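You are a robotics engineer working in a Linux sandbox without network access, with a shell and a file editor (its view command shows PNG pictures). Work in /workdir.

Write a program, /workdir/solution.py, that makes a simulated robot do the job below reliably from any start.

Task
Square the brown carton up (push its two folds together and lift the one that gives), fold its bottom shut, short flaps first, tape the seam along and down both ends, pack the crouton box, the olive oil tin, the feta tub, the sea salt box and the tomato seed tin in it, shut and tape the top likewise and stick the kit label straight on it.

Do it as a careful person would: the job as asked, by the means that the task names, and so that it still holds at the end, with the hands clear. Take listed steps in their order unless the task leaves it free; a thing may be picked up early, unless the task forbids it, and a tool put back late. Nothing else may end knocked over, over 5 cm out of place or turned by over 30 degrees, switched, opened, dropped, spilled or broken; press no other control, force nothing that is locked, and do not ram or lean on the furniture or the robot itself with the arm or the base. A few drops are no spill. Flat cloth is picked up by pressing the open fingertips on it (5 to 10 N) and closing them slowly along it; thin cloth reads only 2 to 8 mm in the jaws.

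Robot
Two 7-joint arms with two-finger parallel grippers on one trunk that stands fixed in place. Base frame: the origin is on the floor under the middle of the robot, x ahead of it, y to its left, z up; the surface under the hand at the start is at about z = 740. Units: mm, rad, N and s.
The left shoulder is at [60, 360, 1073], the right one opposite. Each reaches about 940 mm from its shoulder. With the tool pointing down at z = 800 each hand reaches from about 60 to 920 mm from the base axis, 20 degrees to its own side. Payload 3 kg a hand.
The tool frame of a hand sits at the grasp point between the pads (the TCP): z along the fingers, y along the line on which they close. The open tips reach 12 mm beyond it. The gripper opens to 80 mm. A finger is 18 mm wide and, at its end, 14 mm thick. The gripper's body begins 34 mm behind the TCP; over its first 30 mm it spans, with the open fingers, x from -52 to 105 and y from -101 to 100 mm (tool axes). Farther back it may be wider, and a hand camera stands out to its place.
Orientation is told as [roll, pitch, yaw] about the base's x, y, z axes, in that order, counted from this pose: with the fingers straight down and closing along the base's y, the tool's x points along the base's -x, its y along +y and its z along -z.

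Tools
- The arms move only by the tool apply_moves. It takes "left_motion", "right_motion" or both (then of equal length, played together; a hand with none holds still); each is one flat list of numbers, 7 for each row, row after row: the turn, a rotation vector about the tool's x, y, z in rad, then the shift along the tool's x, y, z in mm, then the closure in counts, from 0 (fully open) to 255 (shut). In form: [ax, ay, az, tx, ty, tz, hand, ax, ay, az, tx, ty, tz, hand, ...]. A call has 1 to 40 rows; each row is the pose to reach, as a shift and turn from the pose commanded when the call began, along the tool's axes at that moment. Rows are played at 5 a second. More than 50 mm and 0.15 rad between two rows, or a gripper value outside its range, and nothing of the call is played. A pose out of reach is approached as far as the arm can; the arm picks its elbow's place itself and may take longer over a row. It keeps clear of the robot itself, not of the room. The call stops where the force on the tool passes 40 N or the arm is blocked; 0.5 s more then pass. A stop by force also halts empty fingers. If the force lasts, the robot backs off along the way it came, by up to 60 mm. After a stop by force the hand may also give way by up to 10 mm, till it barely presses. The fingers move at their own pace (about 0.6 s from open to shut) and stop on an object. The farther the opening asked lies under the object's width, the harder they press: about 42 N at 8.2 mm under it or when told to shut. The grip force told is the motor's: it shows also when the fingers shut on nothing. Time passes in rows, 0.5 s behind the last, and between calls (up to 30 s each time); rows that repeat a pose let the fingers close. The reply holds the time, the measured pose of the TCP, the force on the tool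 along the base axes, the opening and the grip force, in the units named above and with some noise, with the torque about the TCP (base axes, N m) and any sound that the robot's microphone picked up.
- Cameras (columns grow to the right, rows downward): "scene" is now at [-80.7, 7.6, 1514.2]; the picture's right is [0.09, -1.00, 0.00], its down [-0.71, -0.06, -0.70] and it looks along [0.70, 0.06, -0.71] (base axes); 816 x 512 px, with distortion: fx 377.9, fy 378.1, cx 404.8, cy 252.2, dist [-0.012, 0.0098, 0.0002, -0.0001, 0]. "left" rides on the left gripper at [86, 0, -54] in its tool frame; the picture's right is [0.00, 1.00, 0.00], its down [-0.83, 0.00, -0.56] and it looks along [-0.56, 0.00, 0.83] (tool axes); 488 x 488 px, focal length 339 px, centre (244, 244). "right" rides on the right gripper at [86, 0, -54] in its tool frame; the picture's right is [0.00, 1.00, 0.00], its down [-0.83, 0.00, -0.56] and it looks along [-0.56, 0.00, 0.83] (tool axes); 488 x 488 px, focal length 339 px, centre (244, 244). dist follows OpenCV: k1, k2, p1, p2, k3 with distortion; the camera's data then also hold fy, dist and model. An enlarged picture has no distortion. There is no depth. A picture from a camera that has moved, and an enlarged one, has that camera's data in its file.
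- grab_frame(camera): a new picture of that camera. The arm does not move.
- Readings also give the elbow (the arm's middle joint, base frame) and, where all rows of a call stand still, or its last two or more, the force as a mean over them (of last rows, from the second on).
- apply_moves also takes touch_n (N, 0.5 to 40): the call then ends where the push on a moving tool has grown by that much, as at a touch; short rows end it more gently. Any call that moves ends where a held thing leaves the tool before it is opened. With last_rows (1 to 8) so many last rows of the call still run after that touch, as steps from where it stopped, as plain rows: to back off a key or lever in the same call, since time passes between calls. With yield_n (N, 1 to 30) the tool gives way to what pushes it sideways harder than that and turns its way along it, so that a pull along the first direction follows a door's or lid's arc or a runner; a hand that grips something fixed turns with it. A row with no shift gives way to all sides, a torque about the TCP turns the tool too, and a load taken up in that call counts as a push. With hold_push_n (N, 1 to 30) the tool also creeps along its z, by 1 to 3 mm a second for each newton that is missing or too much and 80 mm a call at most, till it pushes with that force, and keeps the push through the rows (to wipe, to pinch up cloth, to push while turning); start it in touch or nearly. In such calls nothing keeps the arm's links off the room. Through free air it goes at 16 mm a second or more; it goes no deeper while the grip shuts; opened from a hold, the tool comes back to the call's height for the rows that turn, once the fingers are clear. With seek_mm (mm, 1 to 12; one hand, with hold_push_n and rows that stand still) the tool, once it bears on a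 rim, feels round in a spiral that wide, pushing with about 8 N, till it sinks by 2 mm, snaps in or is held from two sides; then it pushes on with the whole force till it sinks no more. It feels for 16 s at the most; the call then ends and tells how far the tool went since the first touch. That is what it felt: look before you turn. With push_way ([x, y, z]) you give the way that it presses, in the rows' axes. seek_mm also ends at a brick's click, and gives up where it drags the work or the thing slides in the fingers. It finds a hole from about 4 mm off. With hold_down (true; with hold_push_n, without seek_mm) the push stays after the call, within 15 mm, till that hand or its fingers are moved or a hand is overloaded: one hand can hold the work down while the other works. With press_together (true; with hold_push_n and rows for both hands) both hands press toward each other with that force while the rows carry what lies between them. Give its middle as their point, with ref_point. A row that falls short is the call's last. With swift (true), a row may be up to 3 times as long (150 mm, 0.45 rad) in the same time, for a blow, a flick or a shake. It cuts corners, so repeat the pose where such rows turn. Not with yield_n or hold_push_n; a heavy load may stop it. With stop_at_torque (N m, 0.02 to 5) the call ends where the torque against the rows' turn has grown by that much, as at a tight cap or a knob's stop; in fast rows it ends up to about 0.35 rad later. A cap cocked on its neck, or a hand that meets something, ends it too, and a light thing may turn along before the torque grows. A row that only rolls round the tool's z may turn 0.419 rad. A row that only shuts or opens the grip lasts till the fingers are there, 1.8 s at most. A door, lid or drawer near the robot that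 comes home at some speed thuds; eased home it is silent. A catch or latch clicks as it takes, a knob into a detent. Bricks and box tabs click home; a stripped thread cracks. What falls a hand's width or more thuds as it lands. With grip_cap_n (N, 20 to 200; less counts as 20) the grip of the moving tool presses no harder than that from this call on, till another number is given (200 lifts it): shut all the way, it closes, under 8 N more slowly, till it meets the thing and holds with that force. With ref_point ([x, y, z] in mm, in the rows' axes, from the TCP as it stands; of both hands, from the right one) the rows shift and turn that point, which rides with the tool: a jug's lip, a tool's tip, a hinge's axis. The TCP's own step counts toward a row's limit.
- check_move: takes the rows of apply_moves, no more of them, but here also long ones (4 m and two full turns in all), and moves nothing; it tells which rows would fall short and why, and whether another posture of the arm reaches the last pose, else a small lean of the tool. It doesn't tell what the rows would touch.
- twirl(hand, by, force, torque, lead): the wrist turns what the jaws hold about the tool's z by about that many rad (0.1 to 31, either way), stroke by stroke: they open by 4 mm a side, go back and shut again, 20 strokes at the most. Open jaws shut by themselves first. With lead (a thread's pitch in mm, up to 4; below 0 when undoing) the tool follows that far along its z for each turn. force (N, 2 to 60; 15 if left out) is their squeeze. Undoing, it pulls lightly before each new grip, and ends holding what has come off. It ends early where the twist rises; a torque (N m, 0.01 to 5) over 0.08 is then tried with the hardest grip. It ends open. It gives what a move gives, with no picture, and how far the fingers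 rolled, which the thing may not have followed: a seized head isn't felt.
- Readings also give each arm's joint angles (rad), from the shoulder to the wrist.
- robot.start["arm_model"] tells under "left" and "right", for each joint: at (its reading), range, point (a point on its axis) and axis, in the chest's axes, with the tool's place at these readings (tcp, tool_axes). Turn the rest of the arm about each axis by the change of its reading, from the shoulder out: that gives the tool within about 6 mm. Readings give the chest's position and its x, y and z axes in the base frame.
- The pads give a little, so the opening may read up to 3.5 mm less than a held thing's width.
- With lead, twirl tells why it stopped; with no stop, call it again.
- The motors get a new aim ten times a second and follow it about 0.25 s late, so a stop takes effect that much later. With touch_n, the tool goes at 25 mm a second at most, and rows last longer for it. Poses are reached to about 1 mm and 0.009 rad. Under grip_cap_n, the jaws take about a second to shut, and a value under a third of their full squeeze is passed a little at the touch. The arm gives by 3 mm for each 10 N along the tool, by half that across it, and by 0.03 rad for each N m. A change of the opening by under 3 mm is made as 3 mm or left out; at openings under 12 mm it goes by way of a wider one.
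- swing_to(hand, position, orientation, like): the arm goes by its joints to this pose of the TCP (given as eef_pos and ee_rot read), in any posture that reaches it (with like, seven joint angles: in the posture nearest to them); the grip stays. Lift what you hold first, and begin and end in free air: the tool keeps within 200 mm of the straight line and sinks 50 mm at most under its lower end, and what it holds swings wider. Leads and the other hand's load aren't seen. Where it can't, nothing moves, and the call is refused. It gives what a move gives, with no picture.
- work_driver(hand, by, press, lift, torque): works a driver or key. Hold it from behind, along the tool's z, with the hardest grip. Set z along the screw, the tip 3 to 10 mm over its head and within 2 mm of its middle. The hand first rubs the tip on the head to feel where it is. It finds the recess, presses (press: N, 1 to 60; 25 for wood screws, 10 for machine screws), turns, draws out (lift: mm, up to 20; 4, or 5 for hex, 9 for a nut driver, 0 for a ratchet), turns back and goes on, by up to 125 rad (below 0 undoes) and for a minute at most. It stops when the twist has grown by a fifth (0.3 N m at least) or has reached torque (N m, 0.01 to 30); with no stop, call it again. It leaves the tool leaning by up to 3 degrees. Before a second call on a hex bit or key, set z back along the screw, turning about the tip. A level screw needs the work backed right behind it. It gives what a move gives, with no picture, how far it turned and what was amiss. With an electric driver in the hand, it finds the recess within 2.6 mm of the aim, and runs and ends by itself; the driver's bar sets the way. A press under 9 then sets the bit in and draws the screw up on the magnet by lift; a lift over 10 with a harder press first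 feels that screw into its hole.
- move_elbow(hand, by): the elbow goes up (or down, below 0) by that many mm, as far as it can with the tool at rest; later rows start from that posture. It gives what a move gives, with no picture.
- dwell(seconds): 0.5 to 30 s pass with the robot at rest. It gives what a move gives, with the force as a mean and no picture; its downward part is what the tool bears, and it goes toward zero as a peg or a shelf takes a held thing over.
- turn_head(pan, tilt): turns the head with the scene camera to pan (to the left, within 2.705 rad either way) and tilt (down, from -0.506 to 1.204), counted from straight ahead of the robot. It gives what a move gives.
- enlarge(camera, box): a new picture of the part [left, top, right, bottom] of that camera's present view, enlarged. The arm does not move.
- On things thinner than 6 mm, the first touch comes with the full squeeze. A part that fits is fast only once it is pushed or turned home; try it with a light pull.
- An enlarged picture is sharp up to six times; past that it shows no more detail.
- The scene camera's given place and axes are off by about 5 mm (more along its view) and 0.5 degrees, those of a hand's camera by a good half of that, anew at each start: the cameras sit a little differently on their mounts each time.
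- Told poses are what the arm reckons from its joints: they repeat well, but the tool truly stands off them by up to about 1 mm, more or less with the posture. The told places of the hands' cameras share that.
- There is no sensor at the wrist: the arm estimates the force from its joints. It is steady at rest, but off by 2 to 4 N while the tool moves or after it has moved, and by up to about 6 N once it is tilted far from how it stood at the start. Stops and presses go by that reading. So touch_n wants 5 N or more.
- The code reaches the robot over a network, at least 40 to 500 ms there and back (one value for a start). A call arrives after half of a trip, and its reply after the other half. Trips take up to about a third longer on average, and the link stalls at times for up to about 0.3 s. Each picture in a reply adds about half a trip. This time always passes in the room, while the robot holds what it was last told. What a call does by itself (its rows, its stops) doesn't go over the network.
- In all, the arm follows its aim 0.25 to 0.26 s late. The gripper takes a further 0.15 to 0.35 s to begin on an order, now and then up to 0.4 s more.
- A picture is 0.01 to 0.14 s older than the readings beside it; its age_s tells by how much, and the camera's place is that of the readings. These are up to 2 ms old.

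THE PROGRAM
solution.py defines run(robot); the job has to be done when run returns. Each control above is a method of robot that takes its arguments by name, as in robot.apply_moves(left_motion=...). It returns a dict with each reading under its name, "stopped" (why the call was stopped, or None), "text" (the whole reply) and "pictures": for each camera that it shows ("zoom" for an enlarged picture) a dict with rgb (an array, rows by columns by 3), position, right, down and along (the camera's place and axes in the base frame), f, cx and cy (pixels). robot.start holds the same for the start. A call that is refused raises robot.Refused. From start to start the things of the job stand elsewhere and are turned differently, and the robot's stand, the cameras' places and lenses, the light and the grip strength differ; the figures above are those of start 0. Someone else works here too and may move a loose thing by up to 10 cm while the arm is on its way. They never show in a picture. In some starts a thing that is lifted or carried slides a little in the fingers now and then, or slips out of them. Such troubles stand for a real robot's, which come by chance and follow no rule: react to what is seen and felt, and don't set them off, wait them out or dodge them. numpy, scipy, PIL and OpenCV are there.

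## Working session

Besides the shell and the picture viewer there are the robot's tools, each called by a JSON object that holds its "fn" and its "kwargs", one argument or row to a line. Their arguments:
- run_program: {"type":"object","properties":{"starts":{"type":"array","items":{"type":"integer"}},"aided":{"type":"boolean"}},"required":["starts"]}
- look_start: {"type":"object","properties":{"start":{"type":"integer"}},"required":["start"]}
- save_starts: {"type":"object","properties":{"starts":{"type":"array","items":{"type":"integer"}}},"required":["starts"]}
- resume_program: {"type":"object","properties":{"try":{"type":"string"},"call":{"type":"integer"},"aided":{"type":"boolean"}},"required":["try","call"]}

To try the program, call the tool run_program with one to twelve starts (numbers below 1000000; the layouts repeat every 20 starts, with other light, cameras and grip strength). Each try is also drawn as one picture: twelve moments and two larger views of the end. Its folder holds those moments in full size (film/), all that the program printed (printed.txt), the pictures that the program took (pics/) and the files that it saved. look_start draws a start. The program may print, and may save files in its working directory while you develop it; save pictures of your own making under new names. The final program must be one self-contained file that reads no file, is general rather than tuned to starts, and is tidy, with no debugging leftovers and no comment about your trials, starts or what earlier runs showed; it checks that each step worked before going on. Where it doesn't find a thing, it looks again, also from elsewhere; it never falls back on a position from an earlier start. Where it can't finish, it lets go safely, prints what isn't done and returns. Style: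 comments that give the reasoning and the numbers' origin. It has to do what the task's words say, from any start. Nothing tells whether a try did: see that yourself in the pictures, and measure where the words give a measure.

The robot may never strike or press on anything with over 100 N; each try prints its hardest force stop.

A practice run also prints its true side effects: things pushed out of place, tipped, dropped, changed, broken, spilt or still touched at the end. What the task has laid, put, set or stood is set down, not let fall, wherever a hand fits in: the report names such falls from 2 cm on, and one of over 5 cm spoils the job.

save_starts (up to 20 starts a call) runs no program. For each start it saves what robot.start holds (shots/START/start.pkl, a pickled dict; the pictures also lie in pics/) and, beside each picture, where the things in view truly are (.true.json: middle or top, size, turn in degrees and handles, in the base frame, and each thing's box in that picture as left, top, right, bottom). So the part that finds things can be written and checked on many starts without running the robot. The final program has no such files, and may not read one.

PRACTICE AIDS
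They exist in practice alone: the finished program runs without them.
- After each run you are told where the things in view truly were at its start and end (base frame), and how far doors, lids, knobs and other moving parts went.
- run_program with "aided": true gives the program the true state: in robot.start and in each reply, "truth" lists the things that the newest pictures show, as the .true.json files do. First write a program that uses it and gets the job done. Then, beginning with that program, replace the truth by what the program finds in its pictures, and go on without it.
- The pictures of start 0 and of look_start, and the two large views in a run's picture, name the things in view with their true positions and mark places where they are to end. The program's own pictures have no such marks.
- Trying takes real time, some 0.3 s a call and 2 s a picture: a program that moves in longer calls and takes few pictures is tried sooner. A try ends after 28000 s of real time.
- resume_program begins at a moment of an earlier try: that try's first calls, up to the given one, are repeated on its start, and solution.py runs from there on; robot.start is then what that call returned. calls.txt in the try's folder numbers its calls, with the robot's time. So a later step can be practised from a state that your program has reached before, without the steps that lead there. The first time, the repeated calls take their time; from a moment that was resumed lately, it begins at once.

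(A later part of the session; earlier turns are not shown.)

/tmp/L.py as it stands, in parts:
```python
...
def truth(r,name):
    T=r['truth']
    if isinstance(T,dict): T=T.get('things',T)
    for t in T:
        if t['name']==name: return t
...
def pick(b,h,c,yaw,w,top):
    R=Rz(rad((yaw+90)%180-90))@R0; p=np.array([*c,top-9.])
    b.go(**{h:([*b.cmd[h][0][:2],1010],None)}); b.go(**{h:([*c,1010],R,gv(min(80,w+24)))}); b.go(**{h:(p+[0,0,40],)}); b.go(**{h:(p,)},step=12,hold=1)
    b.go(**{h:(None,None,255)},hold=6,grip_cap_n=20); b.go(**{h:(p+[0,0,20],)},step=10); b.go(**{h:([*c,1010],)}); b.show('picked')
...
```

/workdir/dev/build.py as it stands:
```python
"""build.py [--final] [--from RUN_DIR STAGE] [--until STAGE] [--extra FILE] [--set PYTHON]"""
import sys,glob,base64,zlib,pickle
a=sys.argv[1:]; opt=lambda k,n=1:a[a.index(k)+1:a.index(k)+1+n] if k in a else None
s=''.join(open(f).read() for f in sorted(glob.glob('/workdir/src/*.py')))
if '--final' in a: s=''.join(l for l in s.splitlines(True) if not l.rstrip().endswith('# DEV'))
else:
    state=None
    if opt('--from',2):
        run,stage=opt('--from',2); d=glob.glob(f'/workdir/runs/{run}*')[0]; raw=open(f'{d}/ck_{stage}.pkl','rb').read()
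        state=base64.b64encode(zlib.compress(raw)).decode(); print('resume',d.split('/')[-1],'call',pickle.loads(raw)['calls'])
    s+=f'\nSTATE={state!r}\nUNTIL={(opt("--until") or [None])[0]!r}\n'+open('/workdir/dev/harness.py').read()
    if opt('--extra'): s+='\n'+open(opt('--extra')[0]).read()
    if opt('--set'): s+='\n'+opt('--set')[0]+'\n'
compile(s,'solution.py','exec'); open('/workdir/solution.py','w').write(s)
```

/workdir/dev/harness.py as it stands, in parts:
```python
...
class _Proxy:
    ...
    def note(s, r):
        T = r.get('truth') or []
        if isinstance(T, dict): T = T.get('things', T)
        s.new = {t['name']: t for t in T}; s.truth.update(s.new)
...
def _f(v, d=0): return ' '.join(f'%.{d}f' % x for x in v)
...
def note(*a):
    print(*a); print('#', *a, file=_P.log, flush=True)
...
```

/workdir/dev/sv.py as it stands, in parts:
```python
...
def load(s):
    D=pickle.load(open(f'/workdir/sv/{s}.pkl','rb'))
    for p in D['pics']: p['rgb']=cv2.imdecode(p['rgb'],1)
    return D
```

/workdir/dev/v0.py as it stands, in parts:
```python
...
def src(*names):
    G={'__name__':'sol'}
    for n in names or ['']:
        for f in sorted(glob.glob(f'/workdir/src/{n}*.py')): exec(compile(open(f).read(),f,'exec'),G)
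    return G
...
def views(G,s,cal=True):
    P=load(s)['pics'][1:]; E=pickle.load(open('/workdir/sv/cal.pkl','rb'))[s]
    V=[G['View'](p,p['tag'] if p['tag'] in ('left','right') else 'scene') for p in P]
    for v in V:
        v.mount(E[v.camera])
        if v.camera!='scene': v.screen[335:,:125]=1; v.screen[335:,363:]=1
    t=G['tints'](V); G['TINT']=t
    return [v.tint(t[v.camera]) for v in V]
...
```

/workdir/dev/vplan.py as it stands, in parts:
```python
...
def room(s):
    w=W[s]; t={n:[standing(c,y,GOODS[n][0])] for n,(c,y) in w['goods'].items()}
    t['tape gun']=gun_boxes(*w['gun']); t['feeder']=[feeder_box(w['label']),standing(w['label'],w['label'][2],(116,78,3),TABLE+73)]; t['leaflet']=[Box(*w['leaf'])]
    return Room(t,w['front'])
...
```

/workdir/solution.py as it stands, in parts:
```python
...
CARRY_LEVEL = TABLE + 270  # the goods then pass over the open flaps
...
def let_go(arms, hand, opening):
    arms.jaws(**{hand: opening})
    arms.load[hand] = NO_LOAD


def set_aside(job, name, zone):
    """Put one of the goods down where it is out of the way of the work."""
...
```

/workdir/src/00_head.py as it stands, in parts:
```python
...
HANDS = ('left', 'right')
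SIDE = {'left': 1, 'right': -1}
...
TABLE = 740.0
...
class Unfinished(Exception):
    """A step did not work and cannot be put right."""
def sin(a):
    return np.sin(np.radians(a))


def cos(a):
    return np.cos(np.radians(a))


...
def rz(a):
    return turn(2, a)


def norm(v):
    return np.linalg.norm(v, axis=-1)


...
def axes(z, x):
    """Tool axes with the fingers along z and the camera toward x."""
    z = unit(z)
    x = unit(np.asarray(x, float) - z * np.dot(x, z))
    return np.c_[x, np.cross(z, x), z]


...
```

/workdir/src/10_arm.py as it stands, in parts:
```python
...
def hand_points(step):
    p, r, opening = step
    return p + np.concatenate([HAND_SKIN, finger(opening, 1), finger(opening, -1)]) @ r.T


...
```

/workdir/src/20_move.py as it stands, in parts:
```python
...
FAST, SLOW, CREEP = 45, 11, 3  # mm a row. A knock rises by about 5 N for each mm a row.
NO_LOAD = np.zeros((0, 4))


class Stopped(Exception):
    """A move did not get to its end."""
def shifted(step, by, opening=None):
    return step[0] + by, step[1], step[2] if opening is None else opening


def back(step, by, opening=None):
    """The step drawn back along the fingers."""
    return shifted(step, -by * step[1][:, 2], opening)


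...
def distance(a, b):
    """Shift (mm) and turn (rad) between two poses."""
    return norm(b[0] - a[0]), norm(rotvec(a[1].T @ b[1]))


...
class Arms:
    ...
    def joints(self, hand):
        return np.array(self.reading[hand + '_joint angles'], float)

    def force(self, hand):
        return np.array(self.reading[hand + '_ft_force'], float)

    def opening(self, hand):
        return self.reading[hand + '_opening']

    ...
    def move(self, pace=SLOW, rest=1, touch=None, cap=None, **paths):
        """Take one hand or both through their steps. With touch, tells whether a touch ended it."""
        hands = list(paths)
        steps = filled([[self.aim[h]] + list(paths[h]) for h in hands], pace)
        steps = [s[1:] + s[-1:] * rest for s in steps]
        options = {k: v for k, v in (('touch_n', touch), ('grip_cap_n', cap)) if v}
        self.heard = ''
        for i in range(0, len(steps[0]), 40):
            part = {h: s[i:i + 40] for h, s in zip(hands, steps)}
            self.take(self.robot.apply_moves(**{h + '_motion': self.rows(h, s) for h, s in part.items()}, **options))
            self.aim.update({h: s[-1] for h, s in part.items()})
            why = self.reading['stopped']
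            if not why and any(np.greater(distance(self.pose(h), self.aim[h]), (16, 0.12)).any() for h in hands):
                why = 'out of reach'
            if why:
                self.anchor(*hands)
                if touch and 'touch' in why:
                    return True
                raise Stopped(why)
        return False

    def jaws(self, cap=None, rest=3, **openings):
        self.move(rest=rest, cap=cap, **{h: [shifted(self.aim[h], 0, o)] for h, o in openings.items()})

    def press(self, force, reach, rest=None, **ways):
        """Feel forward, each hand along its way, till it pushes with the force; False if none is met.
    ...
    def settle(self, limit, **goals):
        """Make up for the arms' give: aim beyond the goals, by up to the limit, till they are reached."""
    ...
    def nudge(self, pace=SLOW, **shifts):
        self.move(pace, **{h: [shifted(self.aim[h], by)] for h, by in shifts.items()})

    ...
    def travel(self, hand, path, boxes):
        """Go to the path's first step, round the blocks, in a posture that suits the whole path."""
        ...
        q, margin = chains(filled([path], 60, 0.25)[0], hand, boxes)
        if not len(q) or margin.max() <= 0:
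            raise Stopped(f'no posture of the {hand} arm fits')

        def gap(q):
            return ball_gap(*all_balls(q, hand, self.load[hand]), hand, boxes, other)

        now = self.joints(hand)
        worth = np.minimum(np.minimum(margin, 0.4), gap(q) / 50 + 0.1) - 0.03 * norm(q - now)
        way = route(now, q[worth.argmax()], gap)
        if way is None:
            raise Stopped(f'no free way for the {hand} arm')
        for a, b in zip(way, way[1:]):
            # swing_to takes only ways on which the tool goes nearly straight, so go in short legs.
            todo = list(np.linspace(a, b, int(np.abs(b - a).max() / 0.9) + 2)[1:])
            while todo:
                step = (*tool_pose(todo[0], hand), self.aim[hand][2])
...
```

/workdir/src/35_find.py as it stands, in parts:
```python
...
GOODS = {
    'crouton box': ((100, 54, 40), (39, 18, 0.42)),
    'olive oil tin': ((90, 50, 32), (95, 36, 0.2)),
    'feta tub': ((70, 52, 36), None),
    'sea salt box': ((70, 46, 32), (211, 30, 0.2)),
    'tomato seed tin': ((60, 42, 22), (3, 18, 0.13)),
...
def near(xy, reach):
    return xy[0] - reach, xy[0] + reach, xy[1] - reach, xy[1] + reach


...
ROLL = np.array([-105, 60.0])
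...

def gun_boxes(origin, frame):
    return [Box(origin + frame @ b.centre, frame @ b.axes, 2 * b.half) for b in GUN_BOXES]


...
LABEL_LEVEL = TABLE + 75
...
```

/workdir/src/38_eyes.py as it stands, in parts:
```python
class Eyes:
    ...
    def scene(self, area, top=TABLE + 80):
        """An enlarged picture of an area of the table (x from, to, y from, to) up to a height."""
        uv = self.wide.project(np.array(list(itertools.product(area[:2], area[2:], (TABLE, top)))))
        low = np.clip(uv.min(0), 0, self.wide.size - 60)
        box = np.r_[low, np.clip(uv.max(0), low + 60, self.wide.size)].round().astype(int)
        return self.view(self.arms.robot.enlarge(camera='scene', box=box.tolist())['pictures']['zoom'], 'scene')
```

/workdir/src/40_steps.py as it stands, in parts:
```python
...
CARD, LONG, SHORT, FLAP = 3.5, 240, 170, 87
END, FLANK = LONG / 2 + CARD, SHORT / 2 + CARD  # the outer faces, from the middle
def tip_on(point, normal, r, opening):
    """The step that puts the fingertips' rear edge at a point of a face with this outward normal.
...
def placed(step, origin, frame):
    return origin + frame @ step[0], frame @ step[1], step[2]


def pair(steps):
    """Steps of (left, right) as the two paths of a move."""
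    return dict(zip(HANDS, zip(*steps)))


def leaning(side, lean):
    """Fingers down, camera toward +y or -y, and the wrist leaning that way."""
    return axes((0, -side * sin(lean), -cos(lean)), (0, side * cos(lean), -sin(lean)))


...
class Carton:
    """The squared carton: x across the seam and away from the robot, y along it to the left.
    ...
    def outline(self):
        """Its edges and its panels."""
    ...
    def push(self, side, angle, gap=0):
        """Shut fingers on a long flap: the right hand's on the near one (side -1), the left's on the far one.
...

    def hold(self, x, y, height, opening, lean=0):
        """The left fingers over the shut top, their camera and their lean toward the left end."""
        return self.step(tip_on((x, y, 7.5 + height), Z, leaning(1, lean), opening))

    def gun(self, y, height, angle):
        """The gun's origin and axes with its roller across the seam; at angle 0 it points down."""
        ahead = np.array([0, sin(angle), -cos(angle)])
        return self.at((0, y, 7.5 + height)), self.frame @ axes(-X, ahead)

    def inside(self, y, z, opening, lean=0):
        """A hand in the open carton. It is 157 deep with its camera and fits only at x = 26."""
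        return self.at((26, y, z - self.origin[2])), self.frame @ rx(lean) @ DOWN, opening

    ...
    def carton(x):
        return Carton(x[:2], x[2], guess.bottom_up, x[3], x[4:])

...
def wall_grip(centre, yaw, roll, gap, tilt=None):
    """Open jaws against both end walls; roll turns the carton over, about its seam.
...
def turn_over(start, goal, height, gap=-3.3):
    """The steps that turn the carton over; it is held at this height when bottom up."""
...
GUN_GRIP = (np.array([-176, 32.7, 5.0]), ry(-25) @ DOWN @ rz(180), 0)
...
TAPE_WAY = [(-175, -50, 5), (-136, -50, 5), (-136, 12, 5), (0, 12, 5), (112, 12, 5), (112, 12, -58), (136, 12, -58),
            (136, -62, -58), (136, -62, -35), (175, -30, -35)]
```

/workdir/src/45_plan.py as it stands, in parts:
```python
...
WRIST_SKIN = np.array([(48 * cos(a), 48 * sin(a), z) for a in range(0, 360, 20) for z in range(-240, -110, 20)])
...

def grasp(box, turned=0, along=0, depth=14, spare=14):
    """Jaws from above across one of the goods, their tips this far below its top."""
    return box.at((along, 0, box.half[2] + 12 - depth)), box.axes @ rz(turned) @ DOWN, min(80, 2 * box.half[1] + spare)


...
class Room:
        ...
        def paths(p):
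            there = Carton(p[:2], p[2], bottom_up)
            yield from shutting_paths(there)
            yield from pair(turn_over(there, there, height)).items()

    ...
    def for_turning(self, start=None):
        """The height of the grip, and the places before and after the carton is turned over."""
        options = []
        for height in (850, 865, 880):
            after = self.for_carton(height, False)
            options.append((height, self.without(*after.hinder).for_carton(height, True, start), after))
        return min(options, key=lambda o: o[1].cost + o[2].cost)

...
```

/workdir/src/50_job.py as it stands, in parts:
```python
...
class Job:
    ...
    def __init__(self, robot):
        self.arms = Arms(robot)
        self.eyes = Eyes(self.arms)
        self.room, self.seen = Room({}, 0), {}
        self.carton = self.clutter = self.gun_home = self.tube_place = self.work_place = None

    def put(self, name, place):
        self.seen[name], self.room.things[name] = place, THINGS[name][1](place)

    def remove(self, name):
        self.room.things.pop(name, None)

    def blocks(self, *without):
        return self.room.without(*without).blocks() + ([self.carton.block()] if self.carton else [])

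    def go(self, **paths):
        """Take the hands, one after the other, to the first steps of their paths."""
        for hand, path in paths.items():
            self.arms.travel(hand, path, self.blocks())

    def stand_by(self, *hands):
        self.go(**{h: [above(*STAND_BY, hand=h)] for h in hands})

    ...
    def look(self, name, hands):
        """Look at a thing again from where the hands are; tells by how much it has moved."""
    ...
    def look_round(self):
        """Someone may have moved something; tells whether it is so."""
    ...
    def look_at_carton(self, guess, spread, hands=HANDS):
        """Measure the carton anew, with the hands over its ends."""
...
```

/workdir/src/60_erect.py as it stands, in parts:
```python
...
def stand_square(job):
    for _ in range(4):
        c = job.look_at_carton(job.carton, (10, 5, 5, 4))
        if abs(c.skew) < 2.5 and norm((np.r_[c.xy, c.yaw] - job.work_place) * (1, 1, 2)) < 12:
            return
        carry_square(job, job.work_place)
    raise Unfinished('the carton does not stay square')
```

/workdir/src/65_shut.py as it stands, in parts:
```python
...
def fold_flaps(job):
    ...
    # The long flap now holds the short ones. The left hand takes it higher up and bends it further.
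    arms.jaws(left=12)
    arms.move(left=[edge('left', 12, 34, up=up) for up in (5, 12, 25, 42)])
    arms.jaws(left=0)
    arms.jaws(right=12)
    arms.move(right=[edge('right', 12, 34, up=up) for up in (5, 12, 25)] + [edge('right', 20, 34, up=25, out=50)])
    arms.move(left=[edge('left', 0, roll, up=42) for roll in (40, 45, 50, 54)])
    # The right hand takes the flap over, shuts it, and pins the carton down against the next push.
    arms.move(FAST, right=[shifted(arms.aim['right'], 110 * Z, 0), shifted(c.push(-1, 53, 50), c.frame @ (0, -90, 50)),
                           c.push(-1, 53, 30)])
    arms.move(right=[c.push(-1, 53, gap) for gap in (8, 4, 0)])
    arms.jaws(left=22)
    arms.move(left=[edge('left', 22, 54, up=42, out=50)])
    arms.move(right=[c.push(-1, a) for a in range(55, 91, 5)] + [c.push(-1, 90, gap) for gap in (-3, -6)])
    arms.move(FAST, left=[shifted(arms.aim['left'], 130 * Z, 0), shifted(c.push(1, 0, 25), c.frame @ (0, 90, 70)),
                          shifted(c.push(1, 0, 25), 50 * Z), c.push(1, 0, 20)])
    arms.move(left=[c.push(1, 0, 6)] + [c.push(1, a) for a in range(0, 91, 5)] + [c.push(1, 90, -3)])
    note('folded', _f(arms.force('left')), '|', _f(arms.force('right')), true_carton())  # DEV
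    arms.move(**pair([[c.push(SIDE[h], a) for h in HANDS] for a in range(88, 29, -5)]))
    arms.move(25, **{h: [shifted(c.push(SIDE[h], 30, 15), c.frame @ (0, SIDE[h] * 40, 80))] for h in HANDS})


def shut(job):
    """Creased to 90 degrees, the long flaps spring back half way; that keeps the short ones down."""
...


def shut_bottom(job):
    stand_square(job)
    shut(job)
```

View /workdir/runs/065_start0/film.png

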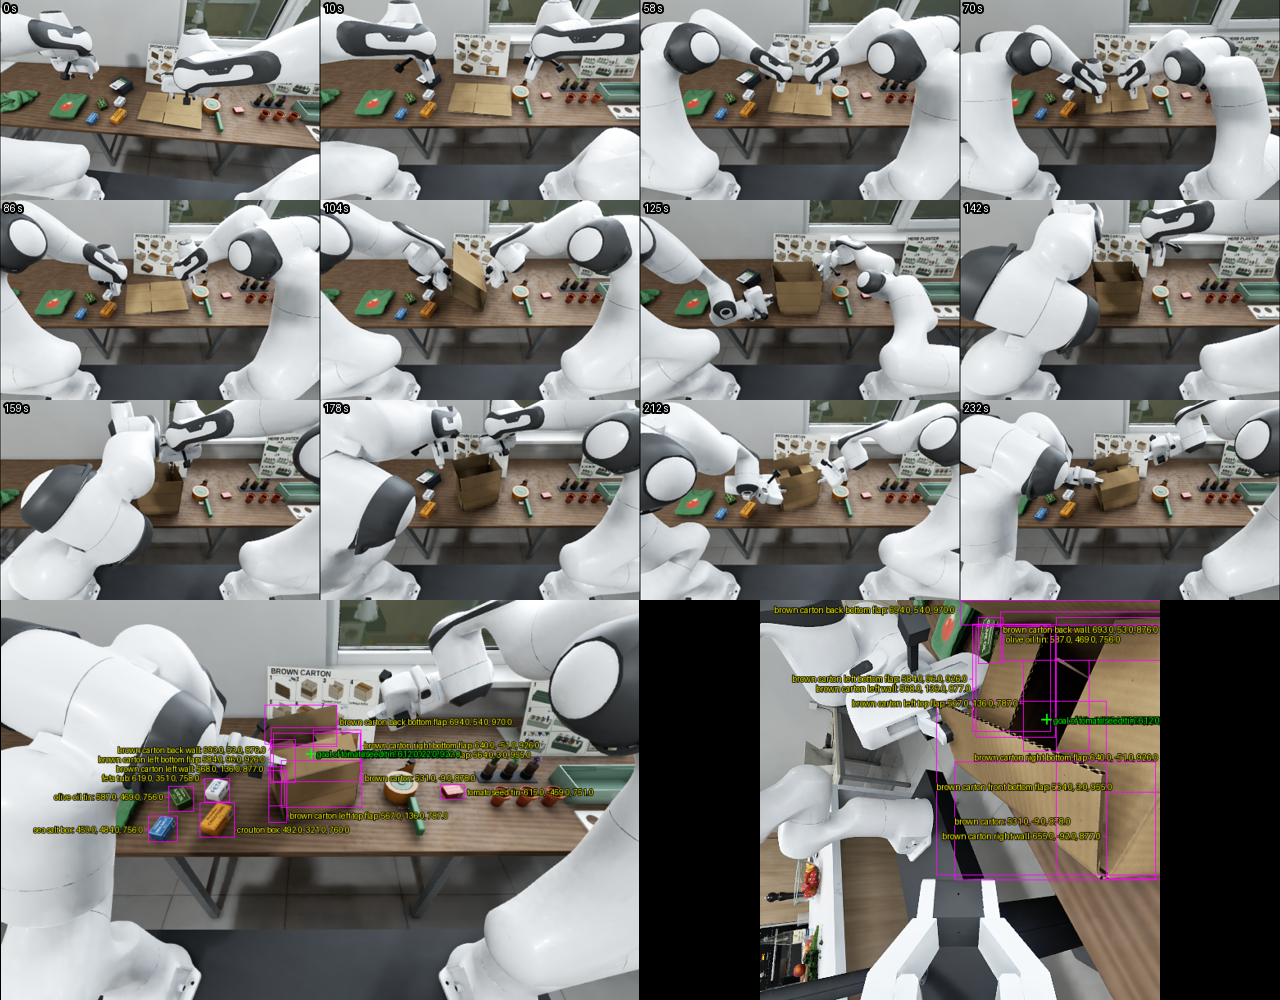

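```bash
cd /workdir
python - <<'E'
s=open('src/20_move.py').read()
s=s.replace("worth = np.minimum(np.minimum(margin, 0.4), gap(q) / 50 + 0.1) - 0.03 * norm(q - now)","worth = np.minimum(np.minimum(margin, 0.3), gap(q) / 50 + 0.1) - 0.04 * norm(q - now) - 0.04 * norm(q - EASY)")
s=s.replace("NO_LOAD = np.zeros((0, 4))\n","NO_LOAD = np.zeros((0, 4))\nEASY = np.array([0.3, 0.2, 0.1, 2.0, 0, 1.2, 0])  # elbow up, forearm not twisted\n")
s=s.replace("raise Stopped(why)\n","raise Stopped(why + self.reading['text'].split('chest')[-1][-200:] * (why == 'out of reach'))  # DEV\n                raise Stopped(why)\n")
open('src/20_move.py','w').write(s)

s=open('src/40_steps.py').read()
a=s.index('    def hold('); b=s.index('    def gun(')
s=s[:a]+'''    def fingers_on(self, side, x, y, height, opening, lean=0):
        """Fingertips over the shut top, the camera and the lean toward the hand's own end."""
        return self.step(tip_on((x, y, 7.5 + height), Z, leaning(side, lean), opening))

'''+s[b:]
s=s.replace('''    def inside(self, y, z, opening, lean=0):''','''    def inside(self, y, z, opening, lean=0):''')
s+='''

def label_grip(label, opening):
    """The label's first 28.5 mm stand out over the feeder's bar and tip up into the slanting jaws."""
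    r = axes((cos(50), 0, -sin(50)), Y)
    return placed((np.array([-28.5, 0, 0]) - 24 * r[:, 2], r, opening), np.r_[label[:2], LABEL_LEVEL], rz(label[2]))
'''
open('src/40_steps.py','w').write(s)

s=open('src/50_job.py').read()
s=s.replace('''    def go(self, **paths):
        """Take the hands, one after the other, to the first steps of their paths."""
        for hand, path in paths.items():
            self.arms.travel(hand, path, self.blocks())
''','''    def go(self, inside=False, **paths):
        """Take the hands, one after the other, to the first steps of their paths."""
        for hand, path in paths.items():
            self.arms.travel(hand, path, self.room.blocks() + self.carton.outline()[1] if inside else self.blocks())
''').replace("self.carton = self.clutter = self.gun_home = self.tube_place = self.work_place = None","self.carton = self.clutter = self.tube_place = self.work_place = None\n        self.gun_grip = None  # the right hand's pose in the axes of the gun, while it holds it")
open('src/50_job.py','w').write(s)

s=open('src/65_shut.py').read()
a=s.index("    arms.move(FAST, right=[shifted(arms.aim['right'], 110"); b=s.index("    arms.move(right=[c.push(-1, 53, gap)")
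s=s[:a]+'''    arms.nudge(25, right=c.frame @ (0, -20, 70))
    job.go(right=[shifted(c.push(-1, 53, 30), 75 * Z), c.push(-1, 53), c.push(-1, 90)])
    arms.move(25, right=[c.push(-1, 53, 25)])
'''+s[b:]
a=s.index("    arms.move(FAST, left=[shifted(arms.aim['left'], 130"); b=s.index("    arms.move(left=[c.push(1, 0, 6)]")
s=s[:a]+'''    arms.nudge(25, left=c.frame @ (0, 20, 70))
    job.go(left=[shifted(c.push(1, 0, 20), 70 * Z), c.push(1, 0), c.push(1, 90)])
    arms.move(25, left=[c.push(1, 0, 20)])
'''+s[b:]
a=s.index("def shut_bottom")
s=s[:a]+'''def take_gun(job):
    arms = job.arms

    def grip():
        return shifted(placed(GUN_GRIP, *job.seen['tape gun']), 0, 42)

    for _ in range(5):
        job.go(right=[shifted(back(grip(), 70), 60 * Z), grip()])
        if job.look('tape gun', ['right']) > 25:
            continue
        arms.move(25, right=[back(grip(), 70), back(grip(), 30)])
        if not arms.move(touch=10, right=[grip()]):
            arms.jaws(cap=200, right=0)
            if abs(arms.opening('right') - 22) < 4:
                job.remove('tape gun')
                job.gun_grip, p, r = GUN_GRIP, GUN_GRIP[0], GUN_GRIP[1]
                arms.load['right'] = np.c_[(GUN_BALLS[:, :3] - p) @ r, GUN_BALLS[:, 3]]
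                arms.nudge(right=30 * Z)
                arms.nudge(25, right=80 * Z)
                return
            arms.jaws(right=42)
        arms.move(25, right=[back(grip(), 70)])
    raise Unfinished('cannot pick up the tape gun')


def put_gun_back(job):
    arms, home = job.arms, job.seen['tape gun']
    step = placed(job.gun_grip, *home)
    job.go(right=[shifted(step, 110 * Z), step])
    arms.move(25, right=[shifted(step, 14 * Z)])
    arms.move(CREEP, right=[shifted(step, Z)])
    let_go(arms, 'right', 42)
    job.gun_grip = None
    job.put('tape gun', home)
    arms.move(25, right=[back(arms.aim['right'], 60), shifted(back(arms.aim['right'], 60), 60 * Z)])


def lay_tape(job):
    """Run the gun up the right end, along the seam and down the left end, and cut the tape."""
    arms, c = job.arms, job.carton
    along = c.frame @ Y

    def gun(y, height, angle):
        return placed(job.gun_grip, *c.gun(y, height, angle))

    def roller():
        """Where the roller is aimed: along the seam, and above the top."""
        p, r, _ = arms.aim['right']
        return ((p - r @ job.gun_grip[1].T @ job.gun_grip[0] - c.origin) @ c.frame - 7.5 * Z)[1:]

    def tell(tag):  # DEV
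        note(tag, _f(roller(), 1), 'F', _f(arms.force('right') @ c.frame), '|', _f(arms.force('left') @ c.frame), arms.heard)  # DEV

    # The left hand shuts both flaps with its open jaws, which leave the tape's lane free.
    job.go(right=[gun(*way) for way in TAPE_WAY])
    _VIEWS or 0; job.eyes.hand('right'); job.eyes.hand('left'); job.eyes.scene(near(c.xy, 250), 1100)  # DEV
    holds = [c.fingers_on(1, 0, 105, height, 64, 50) for height in (100, 55, 0)]
    job.go(left=holds)
    arms.move(20, left=holds[1:2])
    arms.move(7, left=holds[2:])
    arms.settle(9, left=holds[2])
    tell('held')  # DEV
    arms.move(right=[gun(-150, -45, 5)])
    arms.move(CREEP, right=[gun(-141, -45, 5)])
    free = {'right': arms.force('right')}
    if not arms.press(6, 20, free, right=along):
        raise Unfinished('the roller does not meet the carton')
    wall = roller()[0]
    tell('wall')  # DEV
    arms.move(6, right=[gun(wall, -3, 5)] + [gun(-END - (-END - wall) * cos(a), -3 + 12.5 * sin(a), 5) for a in (20, 45, 70, 90)]
              + [gun(-105, 9.5, 5)])
    tell('corner')  # DEV
    arms.press(7, 8, free, right=-Z)
    top = roller()[1]
    tell('top')  # DEV
    arms.move(right=[gun(-20, top, 5)])
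    # 100 mm of tape hold the flaps down.
    arms.nudge(6, left=12 * Z)
    arms.nudge(FAST, left=c.frame @ (0, 110, 110))
    job.stand_by('left')
    arms.move(right=[gun(112, top, 5)])
    tell('end')  # DEV
    # To roll down the end the gun must trail far over, and the left hand must hold the carton again.
    arms.move(right=[gun(112, 24, 5)] + [gun(112, 24, angle) for angle in np.linspace(5, -58, 9)])
    holds = [c.fingers_on(1, 45, -50, height, 17) for height in (70, 0)]
    job.go(left=holds)
    arms.move(20, left=[shifted(holds[1], 10 * Z)])
    arms.move(CREEP, left=[shifted(holds[1], 3 * Z)])
    arms.press(18, 14, left=-Z)
    tell('held')  # DEV
    # Pressed on while it rounds this corner, the roller would hook behind it.
    arms.move(5, right=[gun(118, 14, -58)] + [gun(END + 16 * sin(a), 16 * cos(a), -58) for a in (0, 30, 60, 90)]
              + [gun(END + 16, -12, -58)])
    if not arms.press(7, 16, right=-along):
        raise Unfinished('the roller does not meet the carton')
    wall = roller()[0]
    tell('wall')  # DEV
    arms.move(6, right=[gun(wall, -66, -58)])
    tell('down')  # DEV
    for angle in range(-52, -25, 4):  # tipped up, the gun sets its blade on the tape
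        arms.move(right=[gun(wall, -66, angle)])
        if 'snap' in arms.heard:
            break
    tell(angle)  # DEV
    arms.move(right=[gun(150, -60, angle), gun(175, -30, angle)])
    arms.nudge(25, left=100 * Z, right=c.frame @ (0, 0, 70))
    job.stand_by('left')


def tape(job):
    take_gun(job)
    lay_tape(job)
    put_gun_back(job)
    c = job.carton
    job.look_at_carton(Carton(c.xy, c.yaw, c.bottom_up, c.skew, (90, 90, 90, 90)), (7, 4, 1, 3))


def shut_bottom(job):
    stand_square(job)
    shut(job)


def tape_bottom(job):
    tape(job)


def shut_top(job):
    job.look_at_carton(job.carton, (5, 3, 1, 4))
    shut(job)


def tape_top(job):
    tape(job)
'''
open('src/65_shut.py','w').write(s)
s=open('src/35_find.py').read()
s=s.replace('''

def gun_boxes(''','''
GUN_BALLS = np.array([[0, 0, 0, 35], [*ROLL, 0, 62], [-50, 25, 0, 45], [-220, 33, 0, 25], [-275, 33, 0, 25]])


def gun_boxes(''',1)
open('src/35_find.py','w').write(s)
E
cat > src/70_pack.py <<'E'


# ---------------------------------------------------------------------------------------------
# Turning the carton upright and packing it

def turn_upright(job):
    arms, c = job.arms, job.carton
    job.look_round()
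    height, before, after = job.room.for_turning(np.array([[*c.xy, c.yaw]]))
    note('turn', height, *[f'[{_f(c.place)}] {c.cost:.0f} {c.hinder or ""}' for c in (before, after)])  # DEV
    for name in GOODS:
        if name in before.hinder | after.hinder:
            set_aside(job, name, np.r_[before.zone, after.zone])
    goal = Carton(after.place[:2], after.place[2], False, -c.skew)

    def grip(gap, up=0):
        return wall_grip(np.r_[c.xy, height + up], c.yaw, 0, gap)

    job.go(**pair([grip(18, 130)] + turn_over(c, goal, height)))
    arms.move(25, **pair([grip(18, 35)]))
    arms.move(**pair([grip(12), grip(6)]))
    free = {h: arms.force(h) for h in HANDS}
    arms.move(CREEP, **pair([grip(-3.3)]))
    note('wall grip', [_f((arms.force(h) - free[h]) @ c.frame) for h in HANDS])  # DEV
    *way, stood = turn_over(c, goal, height)
    arms.move(18, **pair(way + [[shifted(s, 35 * Z) for s in stood]]))
    arms.move(**pair([[shifted(s, 8 * Z) for s in stood]]))
    arms.move(CREEP, **pair([stood]))
    apart = {h: SIDE[h] * goal.frame @ Y for h in HANDS}
    arms.nudge(6, **{h: 18 * apart[h] for h in HANDS})
    arms.nudge(25, **{h: 130 * Z + 20 * apart[h] for h in HANDS})
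    job.look_at_carton(goal, (7, 4, 1, 4))


FLOOR = TABLE + 2 * CARD  # on the short flaps; between them the floor is one layer lower
LOWEST = TABLE + 44  # with the grasp point any lower, the wrist would sit on the open flaps


def push_to_end(job, hand, end, box):
    """The hand is too long to reach the ends; but jaws that open behind a thing push it there."""
    arms, c = job.arms, job.carton
    width, over = 2 * box.half[1], FLOOR + 2 * box.half[2] + 20
    arms.move(**{hand: [c.inside(end * 20, over, width + 12, end * 9)]})
    arms.jaws(cap=200, **{hand: 0})
    arms.move(6, **{hand: [c.inside(-end * 26, over, 0, -end * 10)]})
    note('behind', arms.move(touch=9, **{hand: [c.inside(-end * 26, LOWEST, 0, -end * 10)]}), _f(arms.force(hand) @ c.frame))  # DEV
    last = end * (LONG / 2 - 4 - width - 54)  # a finger's outer face is 54 from the middle of the open jaws
    arms.move(6, **{hand: [c.inside(0, LOWEST, 0)] + [c.inside(last * u, LOWEST, 80 * u) for u in np.linspace(0, 1, 12)]})
    note('pushed', _f(arms.force(hand) @ c.frame))  # DEV
    arms.move(6, **{hand: [c.inside(0, LOWEST + 5, 60)]})


def put_in(job, name, end, floor):
    """Put one of the goods in the middle, on what lies there, and push it to an end if one is given."""
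    arms, c = job.arms, job.carton
    hand, held = pick(job, name)
    level = max(LOWEST, floor + held.centre[2] + held.half[2])
    job.go(True, **{hand: [c.inside(0, CARRY_LEVEL, 0), c.inside(0, level, 0)]})
    arms.move(25, **{hand: [c.inside(0, TABLE + 180, 0)]})
    touched = arms.move(touch=9, **{hand: [c.inside(0, level + 20, 0), c.inside(end * 20, level + 8, 0, end * 9)]})
    arms.move(CREEP, **{hand: [c.inside(end * 20, level, 0, end * 9)]})
    note(name, touched, 'level %.1f' % level, _f(arms.force(hand) @ c.frame), _f(arms.joints(hand), 1))  # DEV
    let_go(arms, hand, 2 * held.half[1] + 12)
    if end:
        push_to_end(job, hand, end, held)
    arms.move(20, **{hand: [c.inside(0, z, arms.aim[hand][2]) for z in (level + 30, CARRY_LEVEL)]})
    job.look_at_carton(c, (4, 2, 0.5, 3), [hand])
    t = _P.truth[name]; note('   true', _f((np.array(t['centre']) - c.origin * (1, 1, 0)) @ c.frame), round(t['yaw'] - c.yaw), t['tilt'])  # DEV


def pack(job):
    """The two long things go to the ends; the other three are stacked between them, 90 mm high."""
    floor = FLOOR - CARD
    for name, end in zip(GOODS, (1, -1, 0, 0, 0)):
        put_in(job, name, end, FLOOR if end else floor)
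        floor += 0 if end else GOODS[name][0][2]
        job.stand_by(*[h for h in HANDS if abs(job.arms.aim[h][0][1]) < 400 and name in list(GOODS)[3:]])
E
cat > src/75_label.py <<'E'


# ---------------------------------------------------------------------------------------------
# The label

def take_label(job):
    arms = job.arms

    def grip(away=0, up=0):
        label = job.seen['kit label']
        return shifted(label_grip(label, 28), rz(label[2]) @ (-away, 0, up))

    for _ in range(5):
        job.go(left=[grip(60, 90), grip(25), grip(), grip(-10, 130)])
        if job.look('kit label', ['left']) > 25:
            continue
        arms.move(20, left=[grip(28, 25), grip(28, 8)])
        arms.move(5, left=[grip(28), grip()])
        arms.jaws(cap=200, left=0)
        arms.move(6, left=[shifted(grip(-away, up), 0, 0) for away, up in ((0, 20), (10, 60), (10, 130))])
        arms.load['left'] = np.array([[0, 0, 40, 42], [0, 0, 85, 42.0]])
        return
    raise Unfinished('cannot pick up the label')


def stick_label(job):
    arms, c = job.arms, job.carton
    job.stand_by('right')
    take_label(job)
    job.go(left=[c.label(0, 50), c.label(0), c.label(85.5, away=40)])
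    arms.move(left=[c.label(0, 8)])
    arms.move(5, left=[c.label(0, -1), c.label(55, -1), c.label(85.5, -0.5)])
    note('laid', _f(arms.force('left') @ c.frame), arms.heard)  # DEV
    # The glue also sticks to the lower finger, so the right hand holds the label down while that leaves.
    holds = [c.fingers_on(-1, -42, -42, height, 30, 42) for height in (70, 0)]
    job.go(right=holds)
    arms.move(20, right=[shifted(holds[1], 10 * Z)])
    arms.move(CREEP, right=[shifted(holds[1], 3 * Z)])
    arms.press(8, 10, right=-Z)
    let_go(arms, 'left', 12)
    arms.move(5, left=[c.label(85.5, 0, 12, 40)])
    arms.nudge(FAST, left=c.frame @ (0, 80, 100))
    job.stand_by('left')
    arms.nudge(right=20 * Z)
    for y in (-43, -14, 14, 43):
        arms.move(20, right=[c.fingers_on(-1, -42, y, height, 30) for height in (25, 10)])
        arms.move(CREEP, right=[c.fingers_on(-1, -42, y, 2, 30)])
        arms.press(8, 8, right=-Z)
        arms.nudge(right=22 * Z)
    arms.nudge(FAST, right=80 * Z)
    job.look_at_carton(c, (4, 2, 0.5, 2))
    t = _P.truth['kit label']; note('   true', _f((np.array(t['centre']) - c.origin) @ c.frame), round(t['yaw'] - c.yaw), t['tilt'])  # DEV
    job.stand_by(*HANDS)
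E
cat > src/90_run.py <<'E'


STAGES = ((survey, 'finding the things'), (square_up, 'squaring the carton'), (shut_bottom, 'folding the bottom'),
          (tape_bottom, 'taping the bottom'), (turn_upright, 'turning the carton upright'), (pack, 'packing'),
          (shut_top, 'folding the top'), (tape_top, 'taping the top'), (stick_label, 'sticking on the label'))
E
sed -i 's/depth=14, spare=14/depth=17, spare=14/' src/45_plan.py
cat > /tmp/u.py <<'E'
from v0 import *
G=src('00','05','10','20','30','32','35','40','45'); globals().update(G)
c=Carton((0,0),0,False,0,(90,)*4)
def P(s): return np.r_[hand_points(s),s[0]+WRIST_SKIN@s[1].T]
for y in (-42,-50):
  for lean in (25,35,42,50):
    R=c.fingers_on(-1,-42,y,0,30,lean); p=P(R); p=p[(p-R[0])@R[1][:,2]<-20]
    print(y,lean,'hands %.0f'%min(cdist(P(c.label(85.5,away=a)),P(R)).min() for a in (0,40)),'carton %.0f'%min(b.distance(p).min() for b in c.outline()[1]))
E
./py /tmp/u.py; ./py dev/build.py --from 065 shut_bottom --set "Job.gun_grip=None"
```

```text
-42 25 hands 6 carton 34
-42 35 hands 16 carton 26
-42 42 hands 22 carton 20
-42 50 hands 29 carton 16
-50 25 hands 12 carton 34
-50 35 hands 22 carton 30
-50 42 hands 28 carton 25
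-50 50 hands 35 carton 20
resume 065_start0 call 67
```

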